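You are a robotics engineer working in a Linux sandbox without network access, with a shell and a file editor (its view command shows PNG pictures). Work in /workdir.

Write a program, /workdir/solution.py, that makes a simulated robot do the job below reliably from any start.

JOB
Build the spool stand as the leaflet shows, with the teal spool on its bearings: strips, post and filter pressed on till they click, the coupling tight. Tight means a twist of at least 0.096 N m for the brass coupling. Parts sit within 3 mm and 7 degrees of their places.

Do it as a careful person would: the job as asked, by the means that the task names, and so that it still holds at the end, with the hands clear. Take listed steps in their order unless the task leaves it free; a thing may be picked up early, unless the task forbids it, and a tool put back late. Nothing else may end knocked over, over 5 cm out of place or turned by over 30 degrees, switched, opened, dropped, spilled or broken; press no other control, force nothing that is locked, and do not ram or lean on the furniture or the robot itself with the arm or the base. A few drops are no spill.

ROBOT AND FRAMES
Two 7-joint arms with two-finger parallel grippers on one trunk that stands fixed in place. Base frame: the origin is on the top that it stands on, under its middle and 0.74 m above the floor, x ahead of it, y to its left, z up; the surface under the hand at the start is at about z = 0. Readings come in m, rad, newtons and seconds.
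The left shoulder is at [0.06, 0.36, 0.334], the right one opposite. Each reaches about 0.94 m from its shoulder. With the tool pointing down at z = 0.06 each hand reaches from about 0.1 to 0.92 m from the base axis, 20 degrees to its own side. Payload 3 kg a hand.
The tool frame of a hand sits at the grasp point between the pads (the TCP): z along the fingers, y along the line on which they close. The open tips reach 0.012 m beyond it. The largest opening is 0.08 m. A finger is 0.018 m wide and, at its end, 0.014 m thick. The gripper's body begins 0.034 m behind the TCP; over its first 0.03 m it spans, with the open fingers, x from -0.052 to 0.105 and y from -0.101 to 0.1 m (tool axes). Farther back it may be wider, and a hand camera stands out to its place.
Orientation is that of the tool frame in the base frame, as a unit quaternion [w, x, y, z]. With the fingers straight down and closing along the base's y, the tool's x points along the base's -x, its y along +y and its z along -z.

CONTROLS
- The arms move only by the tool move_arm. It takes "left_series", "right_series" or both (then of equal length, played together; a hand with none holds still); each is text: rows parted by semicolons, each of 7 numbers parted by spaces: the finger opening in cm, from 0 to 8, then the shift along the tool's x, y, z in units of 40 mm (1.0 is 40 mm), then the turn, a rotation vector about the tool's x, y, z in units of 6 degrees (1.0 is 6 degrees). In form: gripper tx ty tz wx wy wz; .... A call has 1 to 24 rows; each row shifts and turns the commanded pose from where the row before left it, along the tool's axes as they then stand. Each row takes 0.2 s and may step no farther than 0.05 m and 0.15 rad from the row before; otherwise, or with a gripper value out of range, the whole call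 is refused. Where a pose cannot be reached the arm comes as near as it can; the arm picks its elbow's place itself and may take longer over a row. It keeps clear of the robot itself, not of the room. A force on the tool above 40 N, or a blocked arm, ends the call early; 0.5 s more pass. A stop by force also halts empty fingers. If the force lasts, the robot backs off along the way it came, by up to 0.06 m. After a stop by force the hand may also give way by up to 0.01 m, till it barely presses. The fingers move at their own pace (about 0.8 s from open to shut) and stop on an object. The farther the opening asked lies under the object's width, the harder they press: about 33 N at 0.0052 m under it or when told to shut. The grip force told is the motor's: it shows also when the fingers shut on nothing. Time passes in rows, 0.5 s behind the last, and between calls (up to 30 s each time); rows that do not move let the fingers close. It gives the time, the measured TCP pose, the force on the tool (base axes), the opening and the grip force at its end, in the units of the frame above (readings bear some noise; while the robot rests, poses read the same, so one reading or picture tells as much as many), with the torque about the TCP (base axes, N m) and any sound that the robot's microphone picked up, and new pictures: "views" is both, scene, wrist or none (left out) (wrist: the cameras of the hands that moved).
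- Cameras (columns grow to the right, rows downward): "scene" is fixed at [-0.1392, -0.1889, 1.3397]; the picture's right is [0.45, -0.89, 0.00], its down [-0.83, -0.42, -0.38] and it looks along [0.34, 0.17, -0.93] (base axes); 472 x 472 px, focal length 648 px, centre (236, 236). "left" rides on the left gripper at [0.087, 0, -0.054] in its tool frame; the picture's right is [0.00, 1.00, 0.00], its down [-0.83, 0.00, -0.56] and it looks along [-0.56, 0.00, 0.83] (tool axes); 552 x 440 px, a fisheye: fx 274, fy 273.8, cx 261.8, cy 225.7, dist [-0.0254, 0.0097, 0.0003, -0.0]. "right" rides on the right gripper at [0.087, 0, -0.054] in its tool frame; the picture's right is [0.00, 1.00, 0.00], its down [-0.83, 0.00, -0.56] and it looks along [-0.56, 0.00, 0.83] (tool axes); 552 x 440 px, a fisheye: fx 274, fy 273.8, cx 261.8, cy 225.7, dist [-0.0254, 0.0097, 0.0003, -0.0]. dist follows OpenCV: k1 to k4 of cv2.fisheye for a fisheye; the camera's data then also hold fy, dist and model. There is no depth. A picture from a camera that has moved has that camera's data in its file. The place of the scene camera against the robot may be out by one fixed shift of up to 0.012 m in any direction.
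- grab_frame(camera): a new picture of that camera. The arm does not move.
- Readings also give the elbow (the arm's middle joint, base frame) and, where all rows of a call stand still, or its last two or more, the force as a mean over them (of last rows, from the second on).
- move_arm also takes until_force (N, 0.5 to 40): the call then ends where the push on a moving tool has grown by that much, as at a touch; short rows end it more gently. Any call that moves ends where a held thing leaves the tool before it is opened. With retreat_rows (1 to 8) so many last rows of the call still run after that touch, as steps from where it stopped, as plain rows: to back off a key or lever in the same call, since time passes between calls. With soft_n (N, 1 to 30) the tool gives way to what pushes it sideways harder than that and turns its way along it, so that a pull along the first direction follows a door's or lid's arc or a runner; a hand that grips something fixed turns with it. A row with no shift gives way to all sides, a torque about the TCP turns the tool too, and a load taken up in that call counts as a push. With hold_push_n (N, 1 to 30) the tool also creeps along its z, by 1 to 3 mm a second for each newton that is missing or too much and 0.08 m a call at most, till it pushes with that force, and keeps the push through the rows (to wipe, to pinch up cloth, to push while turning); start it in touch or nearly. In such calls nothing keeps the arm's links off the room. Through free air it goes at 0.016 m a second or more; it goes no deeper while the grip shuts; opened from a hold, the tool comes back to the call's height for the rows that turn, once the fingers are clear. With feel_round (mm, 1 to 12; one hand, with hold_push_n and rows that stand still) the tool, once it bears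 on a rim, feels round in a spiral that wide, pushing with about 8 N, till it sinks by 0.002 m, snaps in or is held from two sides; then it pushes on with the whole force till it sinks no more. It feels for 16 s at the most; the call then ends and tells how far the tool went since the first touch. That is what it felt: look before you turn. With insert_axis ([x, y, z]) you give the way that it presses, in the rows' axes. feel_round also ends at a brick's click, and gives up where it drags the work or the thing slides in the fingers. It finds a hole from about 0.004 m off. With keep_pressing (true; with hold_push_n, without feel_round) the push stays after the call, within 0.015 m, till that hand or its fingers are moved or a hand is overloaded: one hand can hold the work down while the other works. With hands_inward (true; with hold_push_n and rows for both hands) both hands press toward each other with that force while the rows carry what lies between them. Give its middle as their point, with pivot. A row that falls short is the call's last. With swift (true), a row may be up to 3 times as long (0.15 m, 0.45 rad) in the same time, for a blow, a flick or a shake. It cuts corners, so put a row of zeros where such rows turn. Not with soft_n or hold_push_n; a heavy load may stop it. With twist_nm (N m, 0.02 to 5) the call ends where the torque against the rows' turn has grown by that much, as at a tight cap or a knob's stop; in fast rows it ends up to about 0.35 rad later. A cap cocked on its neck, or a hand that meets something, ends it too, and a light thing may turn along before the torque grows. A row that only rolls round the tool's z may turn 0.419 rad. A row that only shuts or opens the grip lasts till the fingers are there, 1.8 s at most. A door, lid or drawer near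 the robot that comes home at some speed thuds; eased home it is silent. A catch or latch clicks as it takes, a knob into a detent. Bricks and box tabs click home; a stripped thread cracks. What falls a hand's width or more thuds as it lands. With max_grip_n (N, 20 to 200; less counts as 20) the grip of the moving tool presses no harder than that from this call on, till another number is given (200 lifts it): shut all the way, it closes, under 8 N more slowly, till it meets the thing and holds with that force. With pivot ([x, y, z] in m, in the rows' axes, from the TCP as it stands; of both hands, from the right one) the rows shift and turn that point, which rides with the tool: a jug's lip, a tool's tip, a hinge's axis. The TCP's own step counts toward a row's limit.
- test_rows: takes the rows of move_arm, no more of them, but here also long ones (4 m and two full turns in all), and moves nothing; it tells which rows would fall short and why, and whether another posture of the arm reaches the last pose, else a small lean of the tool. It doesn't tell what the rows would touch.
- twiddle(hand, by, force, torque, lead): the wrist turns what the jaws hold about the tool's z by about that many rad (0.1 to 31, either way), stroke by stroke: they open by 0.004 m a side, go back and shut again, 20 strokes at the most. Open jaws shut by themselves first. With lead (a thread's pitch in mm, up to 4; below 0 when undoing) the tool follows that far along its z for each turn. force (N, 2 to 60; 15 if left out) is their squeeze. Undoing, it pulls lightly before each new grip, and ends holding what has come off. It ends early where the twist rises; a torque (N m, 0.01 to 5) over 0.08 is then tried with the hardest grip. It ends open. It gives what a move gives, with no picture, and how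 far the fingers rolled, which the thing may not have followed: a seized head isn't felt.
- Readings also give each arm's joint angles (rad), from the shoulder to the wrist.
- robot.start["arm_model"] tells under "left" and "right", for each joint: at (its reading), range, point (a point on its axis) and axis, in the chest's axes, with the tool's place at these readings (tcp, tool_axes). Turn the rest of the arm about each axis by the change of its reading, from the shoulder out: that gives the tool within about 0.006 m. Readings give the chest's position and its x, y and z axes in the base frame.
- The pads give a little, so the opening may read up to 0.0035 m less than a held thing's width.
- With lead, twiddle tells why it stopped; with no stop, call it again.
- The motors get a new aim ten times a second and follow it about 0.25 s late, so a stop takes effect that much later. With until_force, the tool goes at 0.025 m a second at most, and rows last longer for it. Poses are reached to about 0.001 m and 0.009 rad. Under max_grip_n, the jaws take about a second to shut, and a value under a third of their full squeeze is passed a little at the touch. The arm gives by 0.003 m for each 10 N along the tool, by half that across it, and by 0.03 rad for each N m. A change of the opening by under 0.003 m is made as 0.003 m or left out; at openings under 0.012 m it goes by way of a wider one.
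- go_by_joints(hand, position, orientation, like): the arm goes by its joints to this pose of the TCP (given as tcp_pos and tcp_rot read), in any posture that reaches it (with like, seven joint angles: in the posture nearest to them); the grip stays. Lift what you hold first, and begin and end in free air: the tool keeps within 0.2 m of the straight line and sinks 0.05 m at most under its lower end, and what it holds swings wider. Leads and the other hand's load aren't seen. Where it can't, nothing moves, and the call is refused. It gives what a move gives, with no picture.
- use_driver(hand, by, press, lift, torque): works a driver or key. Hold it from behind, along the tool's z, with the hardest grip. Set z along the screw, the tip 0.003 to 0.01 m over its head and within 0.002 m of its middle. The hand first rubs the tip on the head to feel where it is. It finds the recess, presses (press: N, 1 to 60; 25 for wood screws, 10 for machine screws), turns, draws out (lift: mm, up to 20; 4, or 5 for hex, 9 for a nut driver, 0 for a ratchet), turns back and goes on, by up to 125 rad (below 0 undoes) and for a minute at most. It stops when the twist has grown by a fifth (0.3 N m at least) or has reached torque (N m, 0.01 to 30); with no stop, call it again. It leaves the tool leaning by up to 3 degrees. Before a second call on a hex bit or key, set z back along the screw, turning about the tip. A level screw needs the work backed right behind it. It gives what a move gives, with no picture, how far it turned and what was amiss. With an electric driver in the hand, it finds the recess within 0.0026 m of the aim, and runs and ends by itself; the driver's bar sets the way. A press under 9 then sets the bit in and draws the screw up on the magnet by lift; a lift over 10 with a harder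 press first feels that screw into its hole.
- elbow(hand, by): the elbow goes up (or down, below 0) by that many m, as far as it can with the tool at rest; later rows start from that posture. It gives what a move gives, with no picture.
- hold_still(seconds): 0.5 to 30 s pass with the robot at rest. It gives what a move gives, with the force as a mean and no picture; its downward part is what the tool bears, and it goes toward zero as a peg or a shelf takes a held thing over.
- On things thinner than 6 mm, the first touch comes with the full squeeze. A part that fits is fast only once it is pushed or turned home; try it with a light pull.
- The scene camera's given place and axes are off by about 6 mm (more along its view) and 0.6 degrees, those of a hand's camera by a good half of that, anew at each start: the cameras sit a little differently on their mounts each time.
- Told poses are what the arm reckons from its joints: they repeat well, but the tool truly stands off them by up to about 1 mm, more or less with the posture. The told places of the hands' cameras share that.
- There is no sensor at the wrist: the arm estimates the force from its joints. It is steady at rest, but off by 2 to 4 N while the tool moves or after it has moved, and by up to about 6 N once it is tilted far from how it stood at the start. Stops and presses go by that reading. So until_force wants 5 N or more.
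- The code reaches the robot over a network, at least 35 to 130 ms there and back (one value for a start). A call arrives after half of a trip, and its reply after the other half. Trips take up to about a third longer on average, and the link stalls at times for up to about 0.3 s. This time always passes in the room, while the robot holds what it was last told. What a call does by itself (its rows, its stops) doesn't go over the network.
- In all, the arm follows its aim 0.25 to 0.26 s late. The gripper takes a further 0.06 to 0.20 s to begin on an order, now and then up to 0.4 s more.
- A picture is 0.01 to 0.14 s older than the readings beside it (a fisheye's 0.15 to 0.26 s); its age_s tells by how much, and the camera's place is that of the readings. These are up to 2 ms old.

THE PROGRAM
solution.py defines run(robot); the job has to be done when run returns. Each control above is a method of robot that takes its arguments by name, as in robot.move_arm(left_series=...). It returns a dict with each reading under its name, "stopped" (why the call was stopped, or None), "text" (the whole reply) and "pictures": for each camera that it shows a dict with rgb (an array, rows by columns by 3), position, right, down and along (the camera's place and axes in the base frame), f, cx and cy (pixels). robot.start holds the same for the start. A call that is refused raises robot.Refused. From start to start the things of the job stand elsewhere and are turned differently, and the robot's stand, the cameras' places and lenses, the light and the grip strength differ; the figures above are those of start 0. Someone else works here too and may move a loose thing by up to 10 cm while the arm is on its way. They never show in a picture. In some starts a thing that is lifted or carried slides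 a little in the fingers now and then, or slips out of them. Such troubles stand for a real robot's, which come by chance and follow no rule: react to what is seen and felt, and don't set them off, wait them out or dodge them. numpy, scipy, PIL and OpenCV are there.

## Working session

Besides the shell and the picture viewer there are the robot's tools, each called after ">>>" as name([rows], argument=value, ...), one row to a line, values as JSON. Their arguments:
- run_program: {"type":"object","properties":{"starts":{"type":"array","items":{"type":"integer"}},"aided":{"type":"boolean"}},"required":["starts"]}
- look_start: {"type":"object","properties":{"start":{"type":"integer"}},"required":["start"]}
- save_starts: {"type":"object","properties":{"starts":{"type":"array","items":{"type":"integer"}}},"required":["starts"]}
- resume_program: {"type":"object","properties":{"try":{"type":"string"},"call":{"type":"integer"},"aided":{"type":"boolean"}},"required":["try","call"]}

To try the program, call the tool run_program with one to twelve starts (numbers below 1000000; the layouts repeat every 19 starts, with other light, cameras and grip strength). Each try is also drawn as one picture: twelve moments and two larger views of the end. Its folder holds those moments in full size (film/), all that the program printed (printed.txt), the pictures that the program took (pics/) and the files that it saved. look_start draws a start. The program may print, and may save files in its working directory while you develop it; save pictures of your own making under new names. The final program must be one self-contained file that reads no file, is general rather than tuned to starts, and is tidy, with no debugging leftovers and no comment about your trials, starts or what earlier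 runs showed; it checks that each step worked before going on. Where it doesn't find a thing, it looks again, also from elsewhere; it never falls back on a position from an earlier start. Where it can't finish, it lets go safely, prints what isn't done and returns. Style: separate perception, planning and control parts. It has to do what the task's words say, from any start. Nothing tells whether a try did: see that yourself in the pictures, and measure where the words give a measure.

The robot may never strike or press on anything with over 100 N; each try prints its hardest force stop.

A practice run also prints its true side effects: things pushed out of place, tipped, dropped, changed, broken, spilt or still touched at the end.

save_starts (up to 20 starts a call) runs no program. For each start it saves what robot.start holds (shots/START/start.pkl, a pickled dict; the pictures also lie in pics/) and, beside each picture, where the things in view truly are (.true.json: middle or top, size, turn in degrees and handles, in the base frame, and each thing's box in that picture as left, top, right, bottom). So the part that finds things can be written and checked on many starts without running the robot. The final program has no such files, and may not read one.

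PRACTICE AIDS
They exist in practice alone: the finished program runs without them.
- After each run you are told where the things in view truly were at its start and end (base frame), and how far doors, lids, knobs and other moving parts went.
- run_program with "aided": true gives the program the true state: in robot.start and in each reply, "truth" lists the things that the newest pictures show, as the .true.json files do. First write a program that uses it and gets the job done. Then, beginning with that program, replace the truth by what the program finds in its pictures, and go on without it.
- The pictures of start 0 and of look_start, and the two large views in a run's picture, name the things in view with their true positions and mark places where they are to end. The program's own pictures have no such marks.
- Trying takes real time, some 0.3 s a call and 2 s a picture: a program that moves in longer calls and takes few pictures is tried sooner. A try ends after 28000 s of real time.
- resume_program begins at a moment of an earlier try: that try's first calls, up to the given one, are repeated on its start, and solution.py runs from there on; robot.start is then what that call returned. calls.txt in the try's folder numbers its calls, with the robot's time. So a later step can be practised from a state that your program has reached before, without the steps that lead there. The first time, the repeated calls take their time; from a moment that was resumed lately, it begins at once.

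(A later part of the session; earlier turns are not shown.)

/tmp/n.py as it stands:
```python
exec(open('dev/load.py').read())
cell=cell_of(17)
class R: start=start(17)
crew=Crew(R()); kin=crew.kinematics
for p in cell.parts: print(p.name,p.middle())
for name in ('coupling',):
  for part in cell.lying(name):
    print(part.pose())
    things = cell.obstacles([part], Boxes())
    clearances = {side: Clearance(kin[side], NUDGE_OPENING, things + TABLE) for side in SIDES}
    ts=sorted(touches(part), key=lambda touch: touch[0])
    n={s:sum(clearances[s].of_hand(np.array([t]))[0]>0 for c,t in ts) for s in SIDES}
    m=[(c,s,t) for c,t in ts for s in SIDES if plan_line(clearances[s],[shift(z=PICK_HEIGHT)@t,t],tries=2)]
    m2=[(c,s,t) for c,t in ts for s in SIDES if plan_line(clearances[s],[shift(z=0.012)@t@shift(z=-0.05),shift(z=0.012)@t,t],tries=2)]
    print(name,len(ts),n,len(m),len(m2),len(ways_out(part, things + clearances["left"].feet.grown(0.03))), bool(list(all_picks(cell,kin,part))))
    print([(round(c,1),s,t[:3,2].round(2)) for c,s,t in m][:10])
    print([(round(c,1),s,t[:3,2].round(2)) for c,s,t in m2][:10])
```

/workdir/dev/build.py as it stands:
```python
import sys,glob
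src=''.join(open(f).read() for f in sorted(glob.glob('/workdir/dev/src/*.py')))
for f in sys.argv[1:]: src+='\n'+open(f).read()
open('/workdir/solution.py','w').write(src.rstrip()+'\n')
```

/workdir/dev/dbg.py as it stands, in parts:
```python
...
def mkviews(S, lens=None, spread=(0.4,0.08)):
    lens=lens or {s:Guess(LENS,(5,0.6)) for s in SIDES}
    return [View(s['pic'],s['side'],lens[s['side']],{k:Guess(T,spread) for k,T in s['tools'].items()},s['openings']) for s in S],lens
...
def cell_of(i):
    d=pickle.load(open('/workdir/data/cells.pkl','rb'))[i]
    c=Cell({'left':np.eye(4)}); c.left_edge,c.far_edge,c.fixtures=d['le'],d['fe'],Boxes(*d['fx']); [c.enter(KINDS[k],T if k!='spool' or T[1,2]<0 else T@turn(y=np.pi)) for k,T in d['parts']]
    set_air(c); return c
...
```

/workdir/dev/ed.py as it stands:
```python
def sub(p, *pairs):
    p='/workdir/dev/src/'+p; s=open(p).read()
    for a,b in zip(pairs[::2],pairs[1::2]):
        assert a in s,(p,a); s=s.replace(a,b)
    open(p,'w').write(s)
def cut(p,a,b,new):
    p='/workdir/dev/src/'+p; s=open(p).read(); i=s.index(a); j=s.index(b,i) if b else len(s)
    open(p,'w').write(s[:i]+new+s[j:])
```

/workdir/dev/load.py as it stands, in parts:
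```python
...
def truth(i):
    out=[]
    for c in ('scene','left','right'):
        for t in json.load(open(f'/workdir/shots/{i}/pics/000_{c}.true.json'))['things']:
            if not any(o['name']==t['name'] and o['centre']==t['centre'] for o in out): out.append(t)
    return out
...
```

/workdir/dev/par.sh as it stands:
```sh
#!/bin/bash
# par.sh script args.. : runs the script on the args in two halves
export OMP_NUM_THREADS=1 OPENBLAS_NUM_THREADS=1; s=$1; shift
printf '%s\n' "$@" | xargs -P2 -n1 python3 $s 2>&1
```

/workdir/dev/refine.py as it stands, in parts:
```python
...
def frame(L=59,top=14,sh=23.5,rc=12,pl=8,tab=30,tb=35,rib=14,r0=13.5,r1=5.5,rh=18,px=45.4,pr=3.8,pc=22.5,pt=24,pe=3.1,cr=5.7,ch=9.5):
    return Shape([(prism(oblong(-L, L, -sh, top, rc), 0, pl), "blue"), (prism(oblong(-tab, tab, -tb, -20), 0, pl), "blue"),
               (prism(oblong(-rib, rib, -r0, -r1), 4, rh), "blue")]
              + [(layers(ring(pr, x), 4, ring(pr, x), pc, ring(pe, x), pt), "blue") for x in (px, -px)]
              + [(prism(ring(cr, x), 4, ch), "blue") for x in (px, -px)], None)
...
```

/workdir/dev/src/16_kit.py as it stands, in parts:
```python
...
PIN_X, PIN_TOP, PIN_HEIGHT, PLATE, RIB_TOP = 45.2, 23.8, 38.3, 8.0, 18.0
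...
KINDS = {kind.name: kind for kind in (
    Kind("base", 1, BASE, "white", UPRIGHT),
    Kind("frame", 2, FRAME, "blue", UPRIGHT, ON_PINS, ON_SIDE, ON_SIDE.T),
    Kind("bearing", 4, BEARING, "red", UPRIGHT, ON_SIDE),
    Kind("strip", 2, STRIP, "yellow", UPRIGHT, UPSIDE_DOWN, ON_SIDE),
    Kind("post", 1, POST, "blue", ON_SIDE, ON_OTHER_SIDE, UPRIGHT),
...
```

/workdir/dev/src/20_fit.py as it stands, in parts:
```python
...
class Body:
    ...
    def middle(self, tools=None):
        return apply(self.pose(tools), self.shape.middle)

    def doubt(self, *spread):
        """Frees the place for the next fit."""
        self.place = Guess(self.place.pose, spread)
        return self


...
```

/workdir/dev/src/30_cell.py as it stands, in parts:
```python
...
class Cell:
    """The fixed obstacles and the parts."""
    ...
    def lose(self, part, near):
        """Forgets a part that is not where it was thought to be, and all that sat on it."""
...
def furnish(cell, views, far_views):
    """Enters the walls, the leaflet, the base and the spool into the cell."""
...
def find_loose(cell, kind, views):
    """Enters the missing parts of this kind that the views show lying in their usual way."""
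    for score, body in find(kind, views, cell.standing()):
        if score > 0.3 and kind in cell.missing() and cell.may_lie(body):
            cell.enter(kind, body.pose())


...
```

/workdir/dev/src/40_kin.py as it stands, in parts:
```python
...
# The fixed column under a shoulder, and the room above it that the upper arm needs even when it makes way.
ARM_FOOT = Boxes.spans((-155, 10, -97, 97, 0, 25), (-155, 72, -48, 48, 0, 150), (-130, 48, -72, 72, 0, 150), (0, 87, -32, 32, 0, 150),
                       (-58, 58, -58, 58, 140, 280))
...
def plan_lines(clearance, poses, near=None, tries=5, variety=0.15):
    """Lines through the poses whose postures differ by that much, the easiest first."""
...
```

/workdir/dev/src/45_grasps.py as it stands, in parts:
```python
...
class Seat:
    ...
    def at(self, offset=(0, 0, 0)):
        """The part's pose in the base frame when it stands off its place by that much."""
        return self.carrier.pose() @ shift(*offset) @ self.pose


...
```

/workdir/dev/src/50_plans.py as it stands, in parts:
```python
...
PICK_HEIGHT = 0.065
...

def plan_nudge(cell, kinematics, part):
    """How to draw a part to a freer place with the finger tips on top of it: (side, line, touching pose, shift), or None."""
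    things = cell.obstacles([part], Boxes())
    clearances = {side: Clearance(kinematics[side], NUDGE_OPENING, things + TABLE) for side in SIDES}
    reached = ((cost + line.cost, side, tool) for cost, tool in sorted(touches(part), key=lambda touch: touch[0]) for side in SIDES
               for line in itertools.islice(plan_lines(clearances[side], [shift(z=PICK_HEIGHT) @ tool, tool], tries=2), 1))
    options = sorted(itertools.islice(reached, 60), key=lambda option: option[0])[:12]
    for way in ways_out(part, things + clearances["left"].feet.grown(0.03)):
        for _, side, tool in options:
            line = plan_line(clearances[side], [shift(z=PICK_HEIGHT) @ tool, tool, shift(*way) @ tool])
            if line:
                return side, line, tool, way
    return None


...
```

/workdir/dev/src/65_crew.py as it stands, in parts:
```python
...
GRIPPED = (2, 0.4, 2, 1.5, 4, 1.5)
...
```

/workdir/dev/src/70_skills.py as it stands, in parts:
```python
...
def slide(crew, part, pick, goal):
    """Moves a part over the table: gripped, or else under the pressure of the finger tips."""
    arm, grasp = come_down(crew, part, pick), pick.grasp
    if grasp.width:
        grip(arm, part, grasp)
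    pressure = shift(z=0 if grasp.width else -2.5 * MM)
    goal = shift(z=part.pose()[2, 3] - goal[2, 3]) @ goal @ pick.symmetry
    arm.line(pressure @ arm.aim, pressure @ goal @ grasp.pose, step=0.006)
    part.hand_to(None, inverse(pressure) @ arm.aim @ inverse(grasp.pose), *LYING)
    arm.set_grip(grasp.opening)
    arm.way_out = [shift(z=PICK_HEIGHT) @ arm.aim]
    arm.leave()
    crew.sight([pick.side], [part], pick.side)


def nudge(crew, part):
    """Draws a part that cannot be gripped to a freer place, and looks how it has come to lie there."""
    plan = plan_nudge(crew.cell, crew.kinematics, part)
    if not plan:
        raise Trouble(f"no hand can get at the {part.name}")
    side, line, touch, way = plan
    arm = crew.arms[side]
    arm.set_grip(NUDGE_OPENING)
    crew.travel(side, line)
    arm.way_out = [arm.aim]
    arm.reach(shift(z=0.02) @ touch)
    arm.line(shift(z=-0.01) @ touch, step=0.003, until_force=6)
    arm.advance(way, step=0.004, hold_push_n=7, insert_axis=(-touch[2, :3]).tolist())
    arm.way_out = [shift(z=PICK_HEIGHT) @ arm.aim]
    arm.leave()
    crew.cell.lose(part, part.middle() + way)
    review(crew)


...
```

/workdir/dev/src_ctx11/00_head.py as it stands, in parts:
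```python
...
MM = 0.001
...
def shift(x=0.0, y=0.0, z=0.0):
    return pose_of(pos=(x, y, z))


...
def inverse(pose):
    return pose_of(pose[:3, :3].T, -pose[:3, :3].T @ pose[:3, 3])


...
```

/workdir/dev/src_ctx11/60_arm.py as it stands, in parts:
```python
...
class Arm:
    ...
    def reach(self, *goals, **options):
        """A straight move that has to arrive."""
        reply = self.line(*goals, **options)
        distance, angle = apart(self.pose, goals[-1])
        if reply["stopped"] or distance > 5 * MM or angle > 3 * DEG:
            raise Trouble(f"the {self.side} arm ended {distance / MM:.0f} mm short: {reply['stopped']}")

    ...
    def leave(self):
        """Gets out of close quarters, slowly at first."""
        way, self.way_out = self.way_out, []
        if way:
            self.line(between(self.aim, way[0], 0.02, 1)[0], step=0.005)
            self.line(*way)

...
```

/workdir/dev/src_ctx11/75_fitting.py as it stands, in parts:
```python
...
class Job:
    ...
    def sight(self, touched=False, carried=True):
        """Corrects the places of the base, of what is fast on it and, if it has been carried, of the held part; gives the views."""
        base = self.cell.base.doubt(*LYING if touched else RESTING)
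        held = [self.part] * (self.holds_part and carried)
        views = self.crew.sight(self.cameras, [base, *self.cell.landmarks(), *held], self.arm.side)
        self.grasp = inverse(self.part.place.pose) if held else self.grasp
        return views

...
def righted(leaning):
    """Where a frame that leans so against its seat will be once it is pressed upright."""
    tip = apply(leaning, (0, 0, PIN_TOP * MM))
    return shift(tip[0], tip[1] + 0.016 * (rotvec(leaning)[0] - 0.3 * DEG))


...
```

```bash
cd /workdir; export OMP_NUM_THREADS=1 OPENBLAS_NUM_THREADS=1; cat > /tmp/e.py <<'E'
exec(open('dev/ed.py').read())
sub('40_kin.py','(0, 87, -32, 32, 0, 150)','(0, 87, -14, 14, 0, 150)')
sub('50_plans.py','''def plan_nudge(cell, kinematics, part):
    """How to draw a part to a freer place with the finger tips on top of it: (side, line, touching pose, shift), or None."""
''','''def way_onto(touch):
    """The poses by which the finger tips come onto a part: along the fingers, and the last bit straight down."""
    return [shift(z=0.015) @ touch @ shift(z=-0.05), shift(z=0.015) @ touch, touch]


def plan_nudge(cell, kinematics, part):
    """How to draw a part to a freer place with the finger tips on top of it: (side, line, touching pose, shift), or None."""
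''','plan_lines(clearances[side], [shift(z=PICK_HEIGHT) @ tool, tool], tries=2)','plan_lines(clearances[side], way_onto(tool), tries=2)',
'[shift(z=PICK_HEIGHT) @ tool, tool, shift(*way) @ tool])','way_onto(tool) + [shift(*way) @ tool])')
sub('70_skills.py','''    arm.reach(shift(z=0.02) @ touch)
''','''    arm.reach(way_onto(touch)[1])
''','''    arm.way_out = [shift(z=PICK_HEIGHT) @ arm.aim]
    arm.leave()
    crew.cell.lose(part, part.middle() + way)''','''    arm.way_out = way_onto(arm.aim)[:2]
    arm.leave()
    crew.cell.lose(part, part.middle() + way)''')
E
python3 /tmp/e.py; cat dev/src/60_arm.py; python3 /tmp/n.py | tail -3 | cut -c1-400
```

```text
# ======================================================================================
# Control: moving one arm
# ======================================================================================

class Link:
    """The line to the robot; keeps its latest readings and counts the clicks that it has heard."""

    def __init__(self, robot):
        self.robot = robot
        self.readings = dict(robot.start)
        self.clicks = 0

    def call(self, name, **arguments):
        try:
            reply = getattr(self.robot, name)(**arguments)
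        except self.robot.Refused as refusal:
            raise Trouble(f"{name} was refused: {refusal}") from None
        self.readings.update(reply)
        self.clicks += bool(re.search(r"heard:.*(snap|click)", reply.get("text", "")))
        return reply


class Arm:
    """One arm: its readings, its grip and its straight and joint moves."""

    def __init__(self, link, side):
        self.link, self.side = link, side
        self.kinematics = Kinematics(side, link.readings)
        self.aim = self.pose            # the commanded pose, as far as it can be told
        self.grip = self.opening        # the opening last commanded
        self.way_out = []               # the poses by which the hand gets out of close quarters

    def reading(self, name):
        return np.array(self.link.readings[f"{self.side}_{name}"])

    @property
    def pose(self):
        return pose_of(Rotation.from_quat(np.roll(self.reading("tcp_rot"), -1)).as_matrix(), self.reading("tcp_pos"))

    @property
    def joints(self):
        return self.reading("joint angles")

    @property
    def opening(self):
        return float(self.reading("gripper_width"))

    def check_grip(self):
        if self.grip == 0 and self.opening < 3 * MM:
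            raise Trouble(f"the {self.side} hand is shut and empty")

    def play(self, poses, grips=None, **options):
        """Sends the poses as rows; gives the last reply."""
        rows, before = [], self.aim
        for pose, grip in zip(poses, grips or [self.grip] * len(poses)):
            step = inverse(before) @ pose
            numbers = [np.clip(grip * 100, 0, 8), *step[:3, 3] / 0.04, *rotvec(step) / (6 * DEG)]
            rows.append(" ".join(f"{n:.5f}" for n in numbers))
            before, self.grip = pose, grip
        for first in range(0, len(rows), 24):
            reply = self.link.call("move_arm", **{f"{self.side}_series": "; ".join(rows[first:first + 24])}, **options)
            if reply["stopped"]:
                break
        distance, angle = apart(self.pose, before)
        gave_way = reply["stopped"] or distance > 12 * MM or angle > 4 * DEG
        self.aim = blend(before, self.pose, 1 if gave_way else 0.4)
        self.check_grip()
        return reply

    def line(self, *goals, step=0.025, **options):
        """Moves straight through the goals, by this step for each row."""
        poses = [p for a, b in zip((self.aim, *goals), goals) for p in between(a, b, step, min(0.12, step * 12))]
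        return self.play(poses, **options)

    def reach(self, *goals, **options):
        """A straight move that has to arrive."""
        reply = self.line(*goals, **options)
        distance, angle = apart(self.pose, goals[-1])
        if reply["stopped"] or distance > 5 * MM or angle > 3 * DEG:
            raise Trouble(f"the {self.side} arm ended {distance / MM:.0f} mm short: {reply['stopped']}")

    def creep(self, goal, run):
        """Comes to the goal along the run (a shift in the base frame) in short moves, each of which sharpens the aim."""
        for share in np.linspace(1, 0, 5):
            self.reach(shift(*-share * np.asarray(run)) @ goal, step=0.006)

    def advance(self, vector, step=0.002, **options):
        """Shifts the hand by a vector in the base frame."""
        return self.line(shift(*vector) @ self.aim, step=step, **options)

    def set_grip(self, opening, force=200):
        """Opens or shuts the fingers and waits for them."""
        return self.play([self.aim] * 2, [opening] * 2, max_grip_n=force)

    def leave(self):
        """Gets out of close quarters, slowly at first."""
        way, self.way_out = self.way_out, []
        if way:
            self.line(between(self.aim, way[0], 0.02, 1)[0], step=0.005)
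            self.line(*way)

    def twiddle(self, angle, torque, pitch):
        """Turns what is between the fingers along its thread and opens them; tells whether it met the torque."""
        reply = self.link.call("twiddle", hand=self.side, by=angle, force=20, torque=torque, lead=pitch / MM)
        self.aim, self.grip = self.pose, self.opening
        return bool(reply["stopped"])

    def swing(self, path):
        """Goes by the joints through these postures, in short legs; a leg that is refused is done in rows."""
        before = self.joints
        for posture in path:
            legs = int(np.ceil(np.abs((posture - before) / [0.7, 0.6, 0.9, 0.7, 1.2, 1.0, 1.8]).max()))
            for start, joints in itertools.pairwise(np.linspace(before, posture, legs + 1)):
                goal = self.kinematics.tool(joints)
                quaternion = np.roll(Rotation.from_matrix(goal[:3, :3]).as_quat(), 1)
                try:
                    reply = self.link.call("go_by_joints", hand=self.side, position=goal[:3, 3].tolist(),
                                           orientation=quaternion.tolist(), like=joints.tolist())
                except Trouble:
                    self.reach(*self.kinematics.frames(np.linspace(start, joints, 7)[1:])[:, 7])
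                    continue
                self.aim = self.pose if reply["stopped"] else goal
                self.check_grip()
                if reply["stopped"]:
                    raise Trouble(f"the {self.side} arm was stopped on its way: {reply['stopped']}")
            before = posture


coupling 1008 {'left': np.int64(18), 'right': np.int64(16)} 16 17 17 False
[(1.7, 'left', array([-0.77,  0.  , -0.64])), (1.7, 'right', array([-0.77,  0.  , -0.64])), (1.8, 'right', array([-0.5 ,  0.  , -0.87])), (2.0, 'right', array([-0.5 ,  0.  , -0.87])), (2.4, 'left', array([-0.77,  0.  , -0.64])), (2.4, 'right', array([-0.77,  0.  , -0.64])), (2.7, 'right', array([-0.77,  0.  , -0.64])), (2.7, 'left', array([-0.77,  0.  , -0.64])), (2.7, 'right', array([-0.74, -0.2 
[(1.7, 'left', array([-0.77,  0.  , -0.64])), (1.7, 'right', array([-0.77,  0.  , -0.64])), (1.8, 'right', array([-0.5 ,  0.  , -0.87])), (2.0, 'right', array([-0.5 ,  0.  , -0.87])), (2.4, 'left', array([-0.77,  0.  , -0.64])), (2.4, 'right', array([-0.77,  0.  , -0.64])), (2.7, 'left', array([-0.77,  0.  , -0.64])), (2.7, 'right', array([-0.77,  0.  , -0.64])), (2.7, 'left', array([-0.77,  0.  ,
```

```bash
cd /workdir; export OMP_NUM_THREADS=1 OPENBLAS_NUM_THREADS=1; sed -i 's/way_onto(arm.aim)\[:2\]/way_onto(arm.aim)[1::-1]/' dev/src/70_skills.py; cat dev/t_find.py; cat dev/src/20_fit.py | sed -n 95,268p; (dev/par.sh dev/mock.py 17 9 | cut -c1-300)
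```

```text
exec(open('dev/load.py').read())
NAMES={'base':'stand base','frame':'side frame','bearing':'ball bearing','strip':'strip','post':'post','coupling':'coupling','filter':'filter','spool':'filament'}
for i in map(int,sys.argv[1:]):
    S=pickle.load(open(f'data/survey{i}.pkl','rb')); V,_=mkviews(S); T=truth(i); t0=time.time()
    cell=Cell(S[0]['tools']); furnish(cell,V[2:],V[:2])
    for n in ('frame','strip','post','bearing','filter','coupling'): find_loose(cell,KINDS[n],V[2:])
    old=cell_of(i); out=[]
    for p in cell.parts:
        d,a=min((np.linalg.norm(p.middle()-o.middle()),min(apart(p.pose()@s,o.pose())[1] for s in HANDLING[p.name].symmetries)) for o in old.of_kind(p.name))
        if d>3*MM or a>8*DEG and p.name!='bearing': out.append(f"{p.name} {d/MM:.0f}mm {a/DEG:.0f}deg")
    print(i,'missing',[k.name for k in cell.missing()],*out,f"{time.time()-t0:.0f}s")
        if colour not in self.keyed:
            self.keyed[colour] = self.image @ np.array(KEYS[colour], np.float32)
        return self.keyed[colour]

    def masks(self, colour):
        """The pixels of that colour, by one or more thresholds."""
        if colour == "white":
            return [(self.brightness > level) & (self.saturation < 0.3) for level in (1.15, 1.35, 1.6)]
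        hue, width, saturation = HUES[colour]
        return [(np.abs((self.hue - hue + 180) % 360 - 180) < width) & (self.saturation > saturation)]

    @property
    def chain(self):
        return [self.tools[self.side], self.lens]

    @property
    def camera(self):
        return self.tools[self.side].pose @ self.lens.pose

    def project(self, points):
        local = apply(inverse(self.camera), points)
        radius = np.hypot(local[..., 0], local[..., 1]) + 1e-12
        angle = np.arctan2(radius, local[..., 2])
        bent = angle * np.polyval(self.distortion, np.minimum(angle, 1.5) ** 2)
        return self.centre + self.focal * local[..., :2] * (bent / radius)[..., None]

    def on_level(self, pixels, height):
        """Where the rays through the pixels meet the level plane at that height."""
        flat = (pixels - self.centre) / self.focal
        bent = angle = np.linalg.norm(flat, axis=-1, keepdims=True)
        for _ in range(3):
            angle = bent / np.polyval(self.distortion, angle ** 2)
        rays = np.concatenate([unit(flat) * np.sin(angle), np.cos(angle)], -1) @ self.camera[:3, :3].T
        eye = self.camera[:3, 3]
        return eye + rays * (height - eye[2]) / np.minimum(rays[..., 2:], -1e-3)

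    def shows(self, points):
        """Which points lie in the picture and are not hidden by a hand."""
        pixels = self.project(points)
        inside = ((pixels > 4) & (pixels < self.size - 5)).all(1) & (np.linalg.norm(pixels - self.centre, axis=1) < 268)
        for side, tool in self.tools.items():
            boxes = finger_shadows(self.openings[side]) + (GRIPPER.grown(1.5 * MM) if side == self.side else PALM + WRIST)
            inside[inside] = ~boxes.moved(tool.pose).hide(self.camera[:3, 3], points[inside])
        return inside

    def sample(self, image, pixels):
        pixels = pixels.astype(np.float32)
        return cv2.remap(image, pixels[..., 0], pixels[..., 1], cv2.INTER_CUBIC, borderMode=cv2.BORDER_REPLICATE)


class Edges:
    """The edge points of one body that should show in one view, and where the picture has them."""

    def __init__(self, view, body, scene, reach):
        """scene: all bodies that may hide it or stand behind it; reach: how far to search, in pixels."""
        self.view, self.body = view, body
        shape, pose, eye = body.shape, body.pose(view.tools), view.camera[:3, 3]
        index, outward = shape.edges_seen_from(apply(inverse(pose), eye))
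        points, outward = apply(pose, shape.points[index]), outward @ pose[:3, :3].T
        pixel = np.linalg.norm(points - eye, axis=1, keepdims=True) / view.focal[0]
        beside = points + outward * pixel * 2.5
        keep = view.shows(points - outward * pixel * 1.5)
        keep[keep] = view.shows(beside[keep])
        for other in scene if keep.any() else ():
            kept = index[keep]
            local = inverse(other.pose(view.tools))
            own_eye = apply(local, eye)
            behind = other.shape.hits(own_eye, apply(local, beside[keep]))
            if other is body:
                alike = ~shape.is_mark[kept, None] & (np.array(shape.piece_colours) >= 0)
                spoilt = other.shape.hits(own_eye, shape.points[kept]).min(1) < 0.995
            else:
                spoilt = np.minimum(behind + 0.08, other.shape.hits(own_eye, apply(local, (2 * points - beside)[keep]))).min(1) < 1
                alike = (other.shape.piece_colours == shape.colours[kept, None]) | np.isin(shape.colours[kept, None], BRIGHTNESS_KEYS)
            keep[keep] = ~(spoilt | (alike & np.isfinite(behind)).any(1))
        self.index, points, outward = index[keep], points[keep], outward[keep]
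        if not keep.any():
            return
        pixels = view.project(points)
        along = unit(view.project(points + 1e-4 * shape.tangents[self.index] @ pose[:3, :3].T) - pixels)
        normals = along[:, ::-1] * (1, -1)
        self.normals = normals * np.sign((normals * (view.project(points + 1e-4 * outward) - pixels)).sum(1))[:, None]
        offsets, self.contrast = self.search(pixels, along, reach)
        self.found = pixels + self.normals * offsets[:, None]
        self.rarity = 1 / (0.1 + 1.8 * ((self.normals @ self.normals.T) ** 2).mean(1))     # so that long sides do not outvote the ends

    def search(self, pixels, along, reach):
        """Along each normal, the place where the colour's key falls most steeply, and by how much it falls."""
        steps = np.arange(-reach - 3, reach + 3.01, 0.5)
        profiles = np.zeros((len(pixels), len(steps)))
        colours = self.body.shape.colours[self.index]
        for colour in np.unique(colours):
            rows = colours == colour
            lines = pixels[rows, None] + self.normals[rows, None] * steps[:, None]
            image = self.view.key(COLOURS[colour])
            profiles[rows] = np.mean([self.view.sample(image, lines + s * along[rows, None]) for s in (-1, 0, 1)], 0)
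        slopes = -ndimage.gaussian_filter1d(profiles, 1.6, axis=1, order=1, mode="nearest") * 6
        peaks = (slopes >= np.roll(slopes, 1, 1)) & (slopes > np.roll(slopes, -1, 1)) & (np.abs(steps) <= reach + 0.5)
        best = np.argmax(peaks * slopes * np.exp(-0.7 * (steps / reach) ** 2), 1).clip(1, len(steps) - 2)
        rows = np.arange(len(best))
        before, at, after = (slopes[rows, best + k] for k in (-1, 0, 1))
        offsets = steps[best] + 0.25 * np.clip((after - before) / (2 * at - before - after + 1e-9), -1, 1)
        return offsets, at * peaks[rows, best]

    def points(self):
        return apply(self.body.pose(self.view.tools), self.body.shape.points[self.index])

    def errors(self):
        return ((self.found - self.view.project(self.points())) * self.normals).sum(1)

    def agreeing(self):
        return (np.abs(self.errors()) < 1.0) & (self.contrast > MIN_CONTRAST)

    def slopes(self):
        """For each guess on which the points' places in the picture hang, how they follow it along their normals."""
        points = self.points()
        moved = self.view.project(points[:, None] + 1e-5 * np.eye(3)) - self.view.project(points)[:, None]
        gradient = (moved * self.normals[:, None]).sum(2) / 1e-5
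        for chain, sign in ((self.body.chain(self.view.tools), 1), (self.view.chain, -1)):
            for guess, pose in zip(chain, chained(chain)):
                axes = pose[:3, :3] @ guess.pose[:3, :3].T
                yield guess, sign * np.hstack([gradient @ axes, np.cross(points - apply(pose, guess.pivot), gradient) @ axes])


def fit(views, bodies, others=(), reaches=(9, 5, 2.5, 2)):
    """Adjusts the bodies, the hands and the lenses till the edges match; gives the edges of the last round."""
    scene = list(bodies) + [body for body in others if body not in bodies]
    for reach in reaches:
        edges = [Edges(view, body, scene, reach) for view in views for body in bodies]
        edges = [e for e in edges if len(e.index)]
        guesses = list({id(g): g for e in edges for g in e.body.chain(e.view.tools) + e.view.chain}.values())
        columns = {id(guess): slice(6 * k, 6 * k + 6) for k, guess in enumerate(guesses)}
        for scale in np.array([0.5, 0.3, 0.2]) * reach if edges else ():
            spread = np.concatenate([guess.spread for guess in guesses])
            normal, pull = np.eye(len(spread)), -np.concatenate([guess.offset() for guess in guesses]) / spread
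            for e in edges:
                errors, jacobian = e.errors(), np.zeros((len(e.index), len(spread)))
                for guess, slopes in e.slopes():
                    jacobian[:, columns[id(guess)]] += slopes * guess.spread
                weights = np.clip(e.contrast / (3 * MIN_CONTRAST) - 0.25, 0, 1) / (1 + (errors / scale) ** 2) ** 2
                weights = weights * e.rarity / max(0.8, 0.4 * reach) ** 2
                weighted = (jacobian - weights @ jacobian / (weights.sum() + EDGE_BIAS ** -2)) * weights[:, None]
                normal += weighted.T @ jacobian
                pull += weighted.T @ errors
            change = np.linalg.solve(normal, pull) * spread
            for guess in guesses:
                guess.change(change[columns[id(guess)]])
    return edges


def agreement(edges, body, least=12):
    """The share of the edge points of the body and its riders that the pictures bear out."""
    marks = np.concatenate([e.agreeing() for e in edges if e.body.belongs_to(body)] + [np.zeros(0)])
    return marks.sum() / max(len(marks), least)


def in_sight(edges, body, least=16):
    return sum(len(e.index) for e in edges if e.body.belongs_to(body)) >= least


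def track(views, bodies, others, spreads):
    """Like fit; but a body of the spreads that is not borne out is sought farther off, within its spread."""
    edges = fit(views, bodies, others)
    for body, spread in spreads.items():
        before, place, group = agreement(edges, body), body.place, [one for one in bodies if one.belongs_to(body)]
        if before < 0.7:
            body.place = Guess(place.prior, spread)
            fit([view.steadied() for view in views], group, others, (36, 24, 16, 10, 6, 3))
            if agreement(fit([view.steadied(0.7, 0.1) for view in views], group, others, (3, 2)), body) < before + 0.05:
                body.place = place
            edges = fit(views, bodies, others)
    return edges


17 done 12 calls 1088 z 0.57/0.29 carry 12.4 stray 0.21 gap 28@('coupling',) 78s slide-base-press-79 nudge-coupling [ 0.04 -0.04  0.  ] 1s lay-co! lay-fr slide-strip-press0 lay-po lay-co
9 done 12 calls 1052 z 0.58/0.30 carry 10.8 stray 0.02 gap 26@('filter',) 105s lay-st! slide-base nudge-coupling [ 0.05 -0.02  0.  ] 1s lay-fr nowatch be slide-strip-press0 lay-co lay-fi
```

```bash
cd /workdir; export OMP_NUM_THREADS=1 OPENBLAS_NUM_THREADS=1; cat > dev/t_find2.py <<'E'
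exec(open('dev/load.py').read())
import os
NAMES={'base':'stand base','frame':'side frame','bearing':'ball bearing','strip':'strip','post':'post','coupling':'coupling','filter':'filter','spool':'filament'}
for i in map(int,sys.argv[1:]):
    T=truth(i); line=f'{i}'
    for label,cell in (('old',cell_of(i)),('new',None)):
        if cell is None:
            S=pickle.load(open(f'data/survey{i}.pkl','rb')); V,_=mkviews(S)
            cell=Cell(S[0]['tools']); furnish(cell,V[2:],V[:2])
            for n in ('frame','strip','post','bearing','filter','coupling'): find_loose(cell,KINDS[n],V[2:])
        out={}
        for p in cell.parts:
            ts=[t for t in T if NAMES[p.name] in t['name']]
            if ts:
                d=min(np.linalg.norm((p.middle()-t['centre'])[:2]) for t in ts)
                if d<0.03: out.setdefault(p.name[:2],[]).append(d/MM)
        line+=f' | {label} '+' '.join(f"{k}{max(v):.0f}" for k,v in out.items())
    print(line,flush=True)
E
dev/par.sh dev/t_find2.py 0 1 2 3 4 5 6 7 8 9 10 11 12 13 14 15 16 17 18
```

```text
0 | old ba4 sp5 fr5 st3 po6 be2 fi4 co4 | new ba5 sp4 fr4 st5 po4 be3 fi4 co4
1 | old ba2 sp1 fr5 st4 po6 be3 fi3 co5 | new ba2 sp0 fr4 st3 po5 be3 fi3 co4
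2 | old ba2 sp6 fr7 st3 po3 be3 fi3 | new ba3 sp4 fr5 st5 po4 be3 fi4
3 | old ba3 sp4 fr4 st3 po6 be5 fi4 co2 | new ba3 sp5 fr5 st3 po5 be5 fi4 co11
5 | old ba1 sp3 fr5 st3 po5 be4 fi3 co5 | new ba2 sp3 fr3 st2 po4 be3 fi1 co2
4 | old ba5 sp4 fr8 st3 po3 be5 fi7 co5 | new ba5 sp4 fr7 st4 po4 be5 fi6 co5
7 | old ba3 sp3 fr4 st5 po4 be2 fi3 co4 | new ba2 sp3 fr3 st4 po2 be2 fi3 co4
6 | old ba3 sp4 fr6 st6 po2 be7 fi2 co2 | new ba3 sp4 fr7 st5 po2 be7 fi2 co1
8 | old ba5 sp6 fr11 st4 po5 be9 fi3 co3 | new ba6 sp8 fr10 st4 po4 be9 fi4 co4
9 | old ba1 sp2 fr7 st4 po2 be1 fi1 co5 | new ba1 sp1 fr3 st2 po2 be0 fi2 co5
10 | old ba2 sp1 fr4 st3 po3 be4 fi5 co3 | new ba3 sp3 fr3 st3 po2 be4 fi5 co3
11 | old ba5 sp6 fr8 st5 po6 be7 fi4 co4 | new ba5 sp6 fr7 st5 po5 be6 fi6 co4
12 | old ba2 sp5 fr10 st2 po1 be6 fi10 co2 | new ba2 sp2 fr7 st1 po1 be7 fi3 co3
13 | old ba1 sp2 fr8 st1 po0 be2 fi1 co2 | new ba1 sp2 fr3 st1 po0 be2 fi3 co2
14 | old ba2 sp2 fr6 st2 po4 be3 fi4 co1 | new ba2 sp3 fr4 st2 po1 be4 fi4 co1
15 | old ba5 sp3 fr5 st4 po3 be5 fi7 co6 | new ba5 sp3 fr4 st5 po4 be4 fi5 co6
16 | old ba1 sp5 fr5 st2 po1 be2 fi1 co2 | new ba2 sp3 fr1 st2 po1 be1 fi1 co2
17 | old ba5 sp5 fr7 st3 po3 be5 fi7 co5 | new ba5 sp5 fr6 st4 po5 be5 fi4 co5
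18 | old ba1 sp0 fr7 st6 po2 be3 fi5 co3 | new ba2 sp0 fr6 st5 po2 be4 fi4 co3
```

```bash
cd /workdir; cat dev/src/75_fitting.py; cat dev/src/65_crew.py
```

```text
# ======================================================================================
# Control: fitting the parts
# ======================================================================================

THREAD_PITCH = 1.25 * MM
THREAD_LENGTH = 4.6 * MM        # how far above its seat the coupling rests before it is turned
SEATING_TORQUE, TIGHTENING_TORQUE = 0.12, 0.16      # N m; the job asks for 0.096 at least
PIN_AIMS = [(0, 0.2), (0, 0.8), (0.7, 0.3), (-0.7, 0.3), (0, -0.5), (0, 0.2)]       # where a bearing is tried, off its pin's axis
PRESSED_WIDTH = 27.8 * MM       # a frame with its strip pressed home is thinner than this


class Job:
    """The fitting of one part by one hand, with the other watching or helping. Offsets from the seat are in mm."""

    def __init__(self, crew, part, seat, fitting):
        self.crew, self.cell, self.part, self.seat, self.fitting = crew, crew.cell, part, seat, fitting
        self.arm, self.helper = crew.arms[fitting.side], crew.arms[OTHER[fitting.side]]
        self.cameras, self.grasp = [fitting.side], fitting.hold.pose
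        self.clicks, self.first_try = crew.link.clicks, self.holds_part

    @property
    def holds_part(self):
        return self.part.carrier in SIDES

    @property
    def clicked(self):
        return self.crew.link.clicks > self.clicks

    def tool(self, x=0.0, y=0.0, z=0.0):
        """The tool's pose with the part at that offset."""
        return self.seat.at(np.array([x, y, z]) * MM) @ self.fitting.spin @ self.grasp

    def left_to_go(self):
        """How far the part still is from its seat, along the way in, in mm."""
        return (self.arm.pose - self.tool())[:3, 3] @ self.seat.carrier.pose()[:3, 2] / MM

    def bring(self):
        """Takes the hand to the start of its way to the seat, and the other hand to where it is to help or to watch."""
        crew, planned = self.crew, self.seat.at()
        if self.fitting.helping:
            self.helper.set_grip(self.fitting.pinch[1].opening)
            route = plan_standby(crew.route(), self.fitting)
        else:
            route = plan_watch(self.cell, crew.route(), self.fitting, self.seat)
        if route or self.fitting.helping:
            crew.go(route)
            self.cameras = SIDES
        else:
            crew.travel(self.arm.side, self.fitting.line)
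        self.sight(touched=True)
        if apart(planned, self.seat.at())[0] > 12 * MM:
            raise Trouble("the base has been moved")

    def sight(self, touched=False, carried=True):
        """Corrects the places of the base, of what is fast on it and, if it has been carried, of the held part; gives the views."""
        base = self.cell.base.doubt(*LYING if touched else RESTING)
        held = [self.part] * (self.holds_part and carried)
        views = self.crew.sight(self.cameras, [base, *self.cell.landmarks(), *held], self.arm.side)
        self.grasp = inverse(self.part.place.pose) if held else self.grasp
        return views

    def bring_helper(self):
        """Takes the other hand on to the start of its way to the frame that it is to pinch."""
        self.crew.go(first_of(plan_help(self.crew.route(), self.fitting) for _ in range(3)))
        self.helper.way_out = [self.helper.aim]

    def pinch(self, frame_pose, views):
        """The other hand takes the frame at that pose gently; the views tell how the hands stand to each other."""
        _, pinch = self.fitting.pinch
        goal = self.helper.pose @ inverse(views[0].tools[self.helper.side].pose) @ frame_pose @ pinch.pose
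        self.helper.way_out = [goal @ shift(z=-PINCH_RUN)]
        self.helper.reach(goal @ shift(z=-0.03))
        self.helper.reach(goal, step=0.004, until_force=8)
        self.helper.set_grip(0, 20)

    def set_on(self, clear, short):
        """Lowers the part from a height at which it is clear; it has to come that near to its seat before it meets anything."""
        if not self.holds_part:
            self.grip_again()
        for attempt in itertools.takewhile(lambda _: self.left_to_go() > short, itertools.count()):
            if attempt == 4:
                raise Trouble(f"the {self.part.name} does not go into its place")
            self.arm.way_out = [self.tool(*self.seat.way[0] / MM)]
            self.arm.reach(self.tool(z=clear + 10), step=0.012)
            self.sight(touched=attempt > 0)
            self.arm.creep(self.tool(z=clear), (0, 0, -0.008))
            self.arm.line(self.tool(z=-4), step=0.002, until_force=6)
        self.settle()

    def settle(self):
        """From now on the part counts as sitting on its seat, and the hand leaves it upwards."""
        self.cell.seat(self.part, self.seat, UPRIGHT if self.part.name == "strip" else self.fitting.spin)
        self.arm.way_out = [shift(z=0.055) @ self.arm.aim]

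    def seek(self, part):
        """Looks how a part sits; gives the agreement (None if it is hidden) and its offset from its seat."""
        return seek_on_seat(self.cell, [view.steadied() for view in self.sight(touched=True)], part)

    def grip_again(self):
        """Takes hold of a part that is on its seat already, or part of the way there."""
        goal = self.tool(z=max(self.seek(self.part)[1][2] / MM, 0))
        self.arm.way_out = [shift(z=0.05) @ goal]
        self.arm.reach(shift(z=0.03) @ goal)
        self.arm.reach(goal, step=0.004, until_force=8)
        grip(self.arm, self.part, self.fitting.hold)
        del self.cell.fitted[self.seat.step]
        self.part.grasp = self.fitting.hold
        self.part.hand_to(self.arm.side, inverse(self.grasp), *GRIPPED)

    def check_click(self):
        """On a second try, the part may have clicked home in the first."""
        if self.first_try and not self.clicked:
            raise Trouble(f"the {self.part.name} has not clicked")

    def release(self):
        self.arm.set_grip(self.fitting.hold.opening)
        self.arm.leave()

    def verify(self, distance=2.5, angle=5):
        """Looks whether the part sits within so many mm and degrees of its seat. On a second try, it has been felt there."""
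        score, off = self.seek(self.part)
        if score is not None and score < 0.3 and self.first_try:
            raise Trouble(f"the {self.part.name} is not to be seen on its seat")
        if score is not None and score > 0.4 and (np.linalg.norm(off[:3]) > distance * MM or np.linalg.norm(off[3:5]) > angle * DEG):
            raise Trouble(f"the {self.part.name} does not sit right")


def fit_loosely(job):
    """A frame goes into its slot, and the spool onto its bearings, by its own weight."""
    job.set_on(15, 3)
    job.release()
    job.verify()


def fit_bearing(job):
    """Slides a bearing along its pin. If it is too low, it jams and pushes the base along; a frame gives way upwards."""
    if job.holds_part:
        find_pin(job)
    else:
        job.grip_again()
    for lift in (0.6, 1.0, 0.3, 1.4):
        job.arm.line(job.tool(0, lift, -1), step=0.002)
        job.sight(touched=True, carried=False)
        if job.left_to_go() < 1.8:
            break
    job.settle()
    job.release()
    job.verify()


def find_pin(job):
    """Brings a bearing onto the end of its pin. Had it missed, it would have pushed the base along."""
    arm = job.arm
    arm.reach(job.tool(0, 30, 19), step=0.012)
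    job.sight()
    for x, y in PIN_AIMS:
        arm.way_out = [job.tool(0, 0, 22), job.tool(0, 50, 22)]
        arm.reach(job.tool(z=21), step=0.008)
        job.sight(touched=(x, y) != PIN_AIMS[0])
        outward, pin = job.seat.carrier.pose()[:3, 2], job.seat.at()[:3, 3]
        arm.creep(job.tool(x, y, 15.8), -0.005 * outward)
        arm.line(job.tool(x, y, 9), step=0.001)
        job.sight(touched=True, carried=False)
        if (pin - job.seat.at()[:3, 3]) @ outward < 2.7 * MM:
            return
    arm.way_out = [job.tool(0, 0, 22), job.tool(0, 50, 22)]
    raise Trouble("the bearing does not go onto its pin")


def fit_strip(job):
    """One hand holds the strip slanted before the pins, the other presses its far end on; then the first presses its own."""
    upright = seat_of(job.cell, ("frame", job.seat.step[1]))
    if job.holds_part:
        press_far_end(job, upright)
    else:
        job.bring_helper()
        job.pinch(upright.at() @ shift(z=0.001), job.sight(touched=True))
    press_near_end(job, upright)


def press_far_end(job, upright):
    """Holds a strip before the pins while the other hand pinches its far end onto the frame, and lets go of it."""
    arm, helper, frame = job.arm, job.helper, job.seat.carrier
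    arm.reach(job.tool(0, 20, 14), step=0.012)
    job.sight()
    arm.way_out = [job.tool(0, 0, 14), job.tool(0, 55, 14)]
    arm.reach(job.tool(z=12), step=0.012)
    job.bring_helper()
    for _ in range(3):
        views = job.sight(touched=True)
        pressed = upright.at() @ righted(inverse(upright.pose) @ frame.place.pose)
        held = pressed @ shift(z=(RIB_TOP + 6.5) * MM) @ job.fitting.spin @ job.grasp
        arm.creep(held, -0.004 * pressed[:3, 2])
        job.pinch(pressed @ shift(z=0.004), views)
        job.cell.base.place.pose = swung(upright, strip_end(job.fitting.hold)) @ job.cell.base.pose()
        if helper.opening < PRESSED_WIDTH + 1 * MM:
            break
        helper.set_grip(PINCH_OPENING)
        arm.advance(0.008 * pressed[:3, 2])
        helper.reach(*helper.way_out)
    else:
        raise Trouble("the strip does not go onto its pin")
    job.settle()
    arm.set_grip(0.013)
    arm.reach(shift(z=0.012) @ arm.aim, step=0.004)


def righted(leaning):
    """Where a frame that leans so against its seat will be once it is pressed upright."""
    tip = apply(leaning, (0, 0, PIN_TOP * MM))
    return shift(tip[0], tip[1] + 0.016 * (rotvec(leaning)[0] - 0.3 * DEG))


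def swung(upright, end):
    """How the stand turns about the pin at this end of a frame while the other pin is drawn into the strip."""
    pin = apply(upright.at(), (end * PIN_X * MM, 0, PIN_TOP * MM))
    return shift(*pin) @ turn(z=end * 3.5 * DEG) @ shift(*-pin)


def press_near_end(job, upright):
    """While the other hand pinches one end of a strip, levels its other end with the frame and presses that on."""
    arm, helper = job.arm, job.helper

    def over(height, out):
        return upright.at() @ over_strip(job.fitting.hold, height, out)

    for _ in range(3):
        job.sight()
        arm.reach(over(27, 15))
        arm.line(over(12, 15), step=0.002, until_force=6)
        arm.reach(over(22, 15), step=0.005)
        arm.set_grip(PINCH_OPENING)
        arm.reach(over(22, 17))
        arm.reach(over(-3, 17), step=0.004, until_force=8)
        arm.set_grip(0)
        if arm.opening < PRESSED_WIDTH:
            break
        arm.set_grip(PINCH_OPENING)
        arm.reach(over(27, 17), step=0.005)
        arm.set_grip(0.013)
    else:
        raise Trouble("the strip does not go onto its second pin")
    helper.set_grip(0)
    if helper.opening > PRESSED_WIDTH:
        raise Trouble("the strip is off its first pin")
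    job.check_click()
    for hand in (helper, arm):
        hand.set_grip(0.036)
    arm.way_out = [over(45, 17)]
    for hand in (helper, arm):
        hand.leave()


def fit_by_pressing(job):
    """The post goes into its socket, and the filter onto the coupling, with a click."""
    job.set_on(12, 4.5)
    for force in (30, 38):
        if not job.clicked:
            job.arm.line(job.tool(z=-14), step=0.002, until_force=force)
    job.check_click()
    job.release()
    job.verify(2.5 if job.clicked else 1.2)


def fit_coupling(job):
    """Screws the coupling onto the post's stud, flat by flat, while the other hand keeps the stand from turning."""
    arm, helper, (frame, _) = job.arm, job.helper, job.fitting.pinch
    job.bring_helper()
    job.pinch(frame.pose() @ shift(z=-1.5 * MM), job.sight())
    job.set_on(11, 6.5)
    arm.set_grip(job.fitting.hold.opening)
    job.grasp = job.fitting.hold.pose
    for stroke in range(36):
        arm.reach(job.tool(z=max(THREAD_LENGTH - stroke * STROKE / (2 * np.pi) * THREAD_PITCH, 0) / MM))
        if arm.twiddle(STROKE, SEATING_TORQUE, THREAD_PITCH):
            break
    else:
        raise Trouble("the coupling does not come tight")
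    arm.twiddle(0.3, TIGHTENING_TORQUE, THREAD_PITCH)
    arm.way_out = [shift(z=0.045) @ arm.aim]
    arm.leave()
    helper.set_grip(0.036)
    helper.leave()
    job.verify(1.8)


FITTERS = {"frame": fit_loosely, "bearing": fit_bearing, "strip": fit_strip, "post": fit_by_pressing,
           "coupling": fit_coupling, "filter": fit_by_pressing, "spool": fit_loosely}


# ======================================================================================
# Control: both arms in the cell
# ======================================================================================

# Spreads of a part between the pads: just gripped, measured, and after it has slid.
GRIPPED = (2, 0.4, 2, 1.5, 4, 1.5)
HELD = (0.5, 0.2, 0.5, 1, 1.5, 1)
SLIPPED = (6, 1, 6, 2, 15, 6)


class Crew:
    """Both arms and their cameras, with what is known of the cell."""

    def __init__(self, robot):
        self.link = Link(robot)
        self.arms = {side: Arm(self.link, side) for side in SIDES}
        self.kinematics = {side: arm.kinematics for side, arm in self.arms.items()}
        self.homes = {side: arm.joints for side, arm in self.arms.items()}
        self.rng = np.random.default_rng(0)
        self.waiting_postures = {side: waiting_postures(self.kinematics[side], self.rng) for side in SIDES}
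        self.troubles = 0       # how often the task at hand has failed
        self.forget()

    def forget(self):
        self.lenses = {side: Guess(LENS, (5, 0.6)) for side in SIDES}
        self.cell = Cell({side: arm.pose for side, arm in self.arms.items()})

    def note_troubles(self, troubles):
        """The more often a task has failed, the more readily it is tried in other ways."""
        self.troubles = troubles
        for side, kinematics in self.kinematics.items():
            kinematics.whim, kinematics.taste = 0.7 * troubles, self.rng.normal(size=7)
            kinematics.shunned = kinematics.shunned + [self.arms[side].pose] if troubles > 1 else []

    def tools(self, trusted=None):
        """Where the hands are told to be; a fit leaves the trusted one there and takes all else from it."""
        return {side: Guess(arm.pose, (0, 0) if side == trusted else (1.2, 0.15) if trusted else (0.4, 0.08))
                for side, arm in self.arms.items()}

    def look(self, *sides, trusted=None):
        """New views from these hands, taken once the arms have come to rest."""
        self.link.call("hold_still", seconds=0.5)
        tools, openings = self.tools(trusted), {side: arm.opening for side, arm in self.arms.items()}
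        return [View(self.link.call("grab_frame", camera=side)["pictures"][side], side, self.lenses[side], tools, openings)
                for side in sides]

    def clearance(self, side, opening=None):
        """The clearance of an arm as if the other were not there. A hand with a load keeps low over the open table."""
        cell, opening, part = self.cell, opening or self.arms[side].opening, self.cell.held_by(side)
        if not part:
            return Clearance(self.kinematics[side], opening, cell.obstacles())
        air = cell.open_air + np.array([[-0.02], [0.02]]) * self.troubles
        return Clearance(self.kinematics[side], opening, cell.obstacles(), part.shape.boxes.moved(part.place.pose), air)

    def route(self):
        """An empty route that starts where the arms are."""
        joints = {side: arm.joints for side, arm in self.arms.items()}
        return Route({side: self.clearance(side) for side in SIDES}, joints, self.waiting_postures, self.rng)

    def go(self, route):
        if not route:
            raise Trouble("the arms find no free way")
        for side, postures, straight in route.moves:
            if straight:
                self.arms[side].reach(self.kinematics[side].tool(postures[-1]), step=0.03)
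            else:
                self.arms[side].swing(postures)

    def travel(self, side, line):
        """Brings an arm to the start of a line."""
        self.go(self.route().to(side, line.first, then=line.postures))

    def go_and_look(self, side, target, distances, slants, penalty):
        """Takes a camera to where it has the target in sight; tells whether there is such a place."""
        postures = plan_looks(self.clearance(side), viewpoints(target, distances, slants), penalty, self.arms[side].joints)
        route = first_of(self.route().to(side, posture) for posture in itertools.islice(postures, 0, 15, 3))
        if route:
            self.go(route)
        return bool(route)

    def sight(self, sides, parts, trusted):
        """Takes pictures and corrects the places of the parts by them; those that lie or are held have to be there."""
        views = self.look(*sides, trusted=trusted)
        loose = {part: SLIPPED if part.carrier else np.maximum(NUDGED, part.spread) for part in parts if not isinstance(part.carrier, Part)}
        edges = track(views, parts, self.cell.parts, loose)
        for part in loose:
            part.doubt(*HELD if part.carrier else part.spread)
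            if agreement(edges, part) < (0.3 * in_sight(edges, part) if part.carrier else 0.4):
                raise Trouble(f"the {part.name} is not where it should be")
        return views
```

```bash
cd /workdir; export OMP_NUM_THREADS=1 OPENBLAS_NUM_THREADS=1; cat > /tmp/e.py <<'E'
exec(open('dev/ed.py').read())
sub('75_fitting.py','''    for _ in range(3):
        views = job.sight(touched=True)
        pressed = upright.at() @ righted(inverse(upright.pose) @ frame.place.pose)
        held = pressed @ shift(z=(RIB_TOP + 6.5) * MM) @ job.fitting.spin @ job.grasp
''','''    for along in STRIP_AIMS:
        views = job.sight(touched=True)
        pressed = upright.at() @ righted(inverse(upright.pose) @ frame.place.pose)
        held = pressed @ shift(along * MM, 0, (RIB_TOP + 6.5) * MM) @ job.fitting.spin @ job.grasp
''','''        helper.reach(*helper.way_out)
    else:''','''        helper.reach(*helper.way_out)
        job.part.doubt(*GRIPPED)
    else:''','''PRESSED_WIDTH = ''','''STRIP_AIMS = [0, 0, 1.5, -1.5]  # where a strip is tried, along its frame
PRESSED_WIDTH = ''')
E
python3 /tmp/e.py; grep -n "def doubt" -A8 dev/src/*.py; python3 dev/build.py dev/harness.py
```

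```text
dev/src/20_fit.py:54:    def doubt(self, *spread):
dev/src/20_fit.py-55-        """Frees the place for the next fit."""
dev/src/20_fit.py-56-        self.place = Guess(self.place.pose, spread)
dev/src/20_fit.py-57-        return self
dev/src/20_fit.py-58-
dev/src/20_fit.py-59-
dev/src/20_fit.py-60-class View:
dev/src/20_fit.py-61-    """A picture of a hand's camera, with the places of both hands at that moment."""
dev/src/20_fit.py-62-
```

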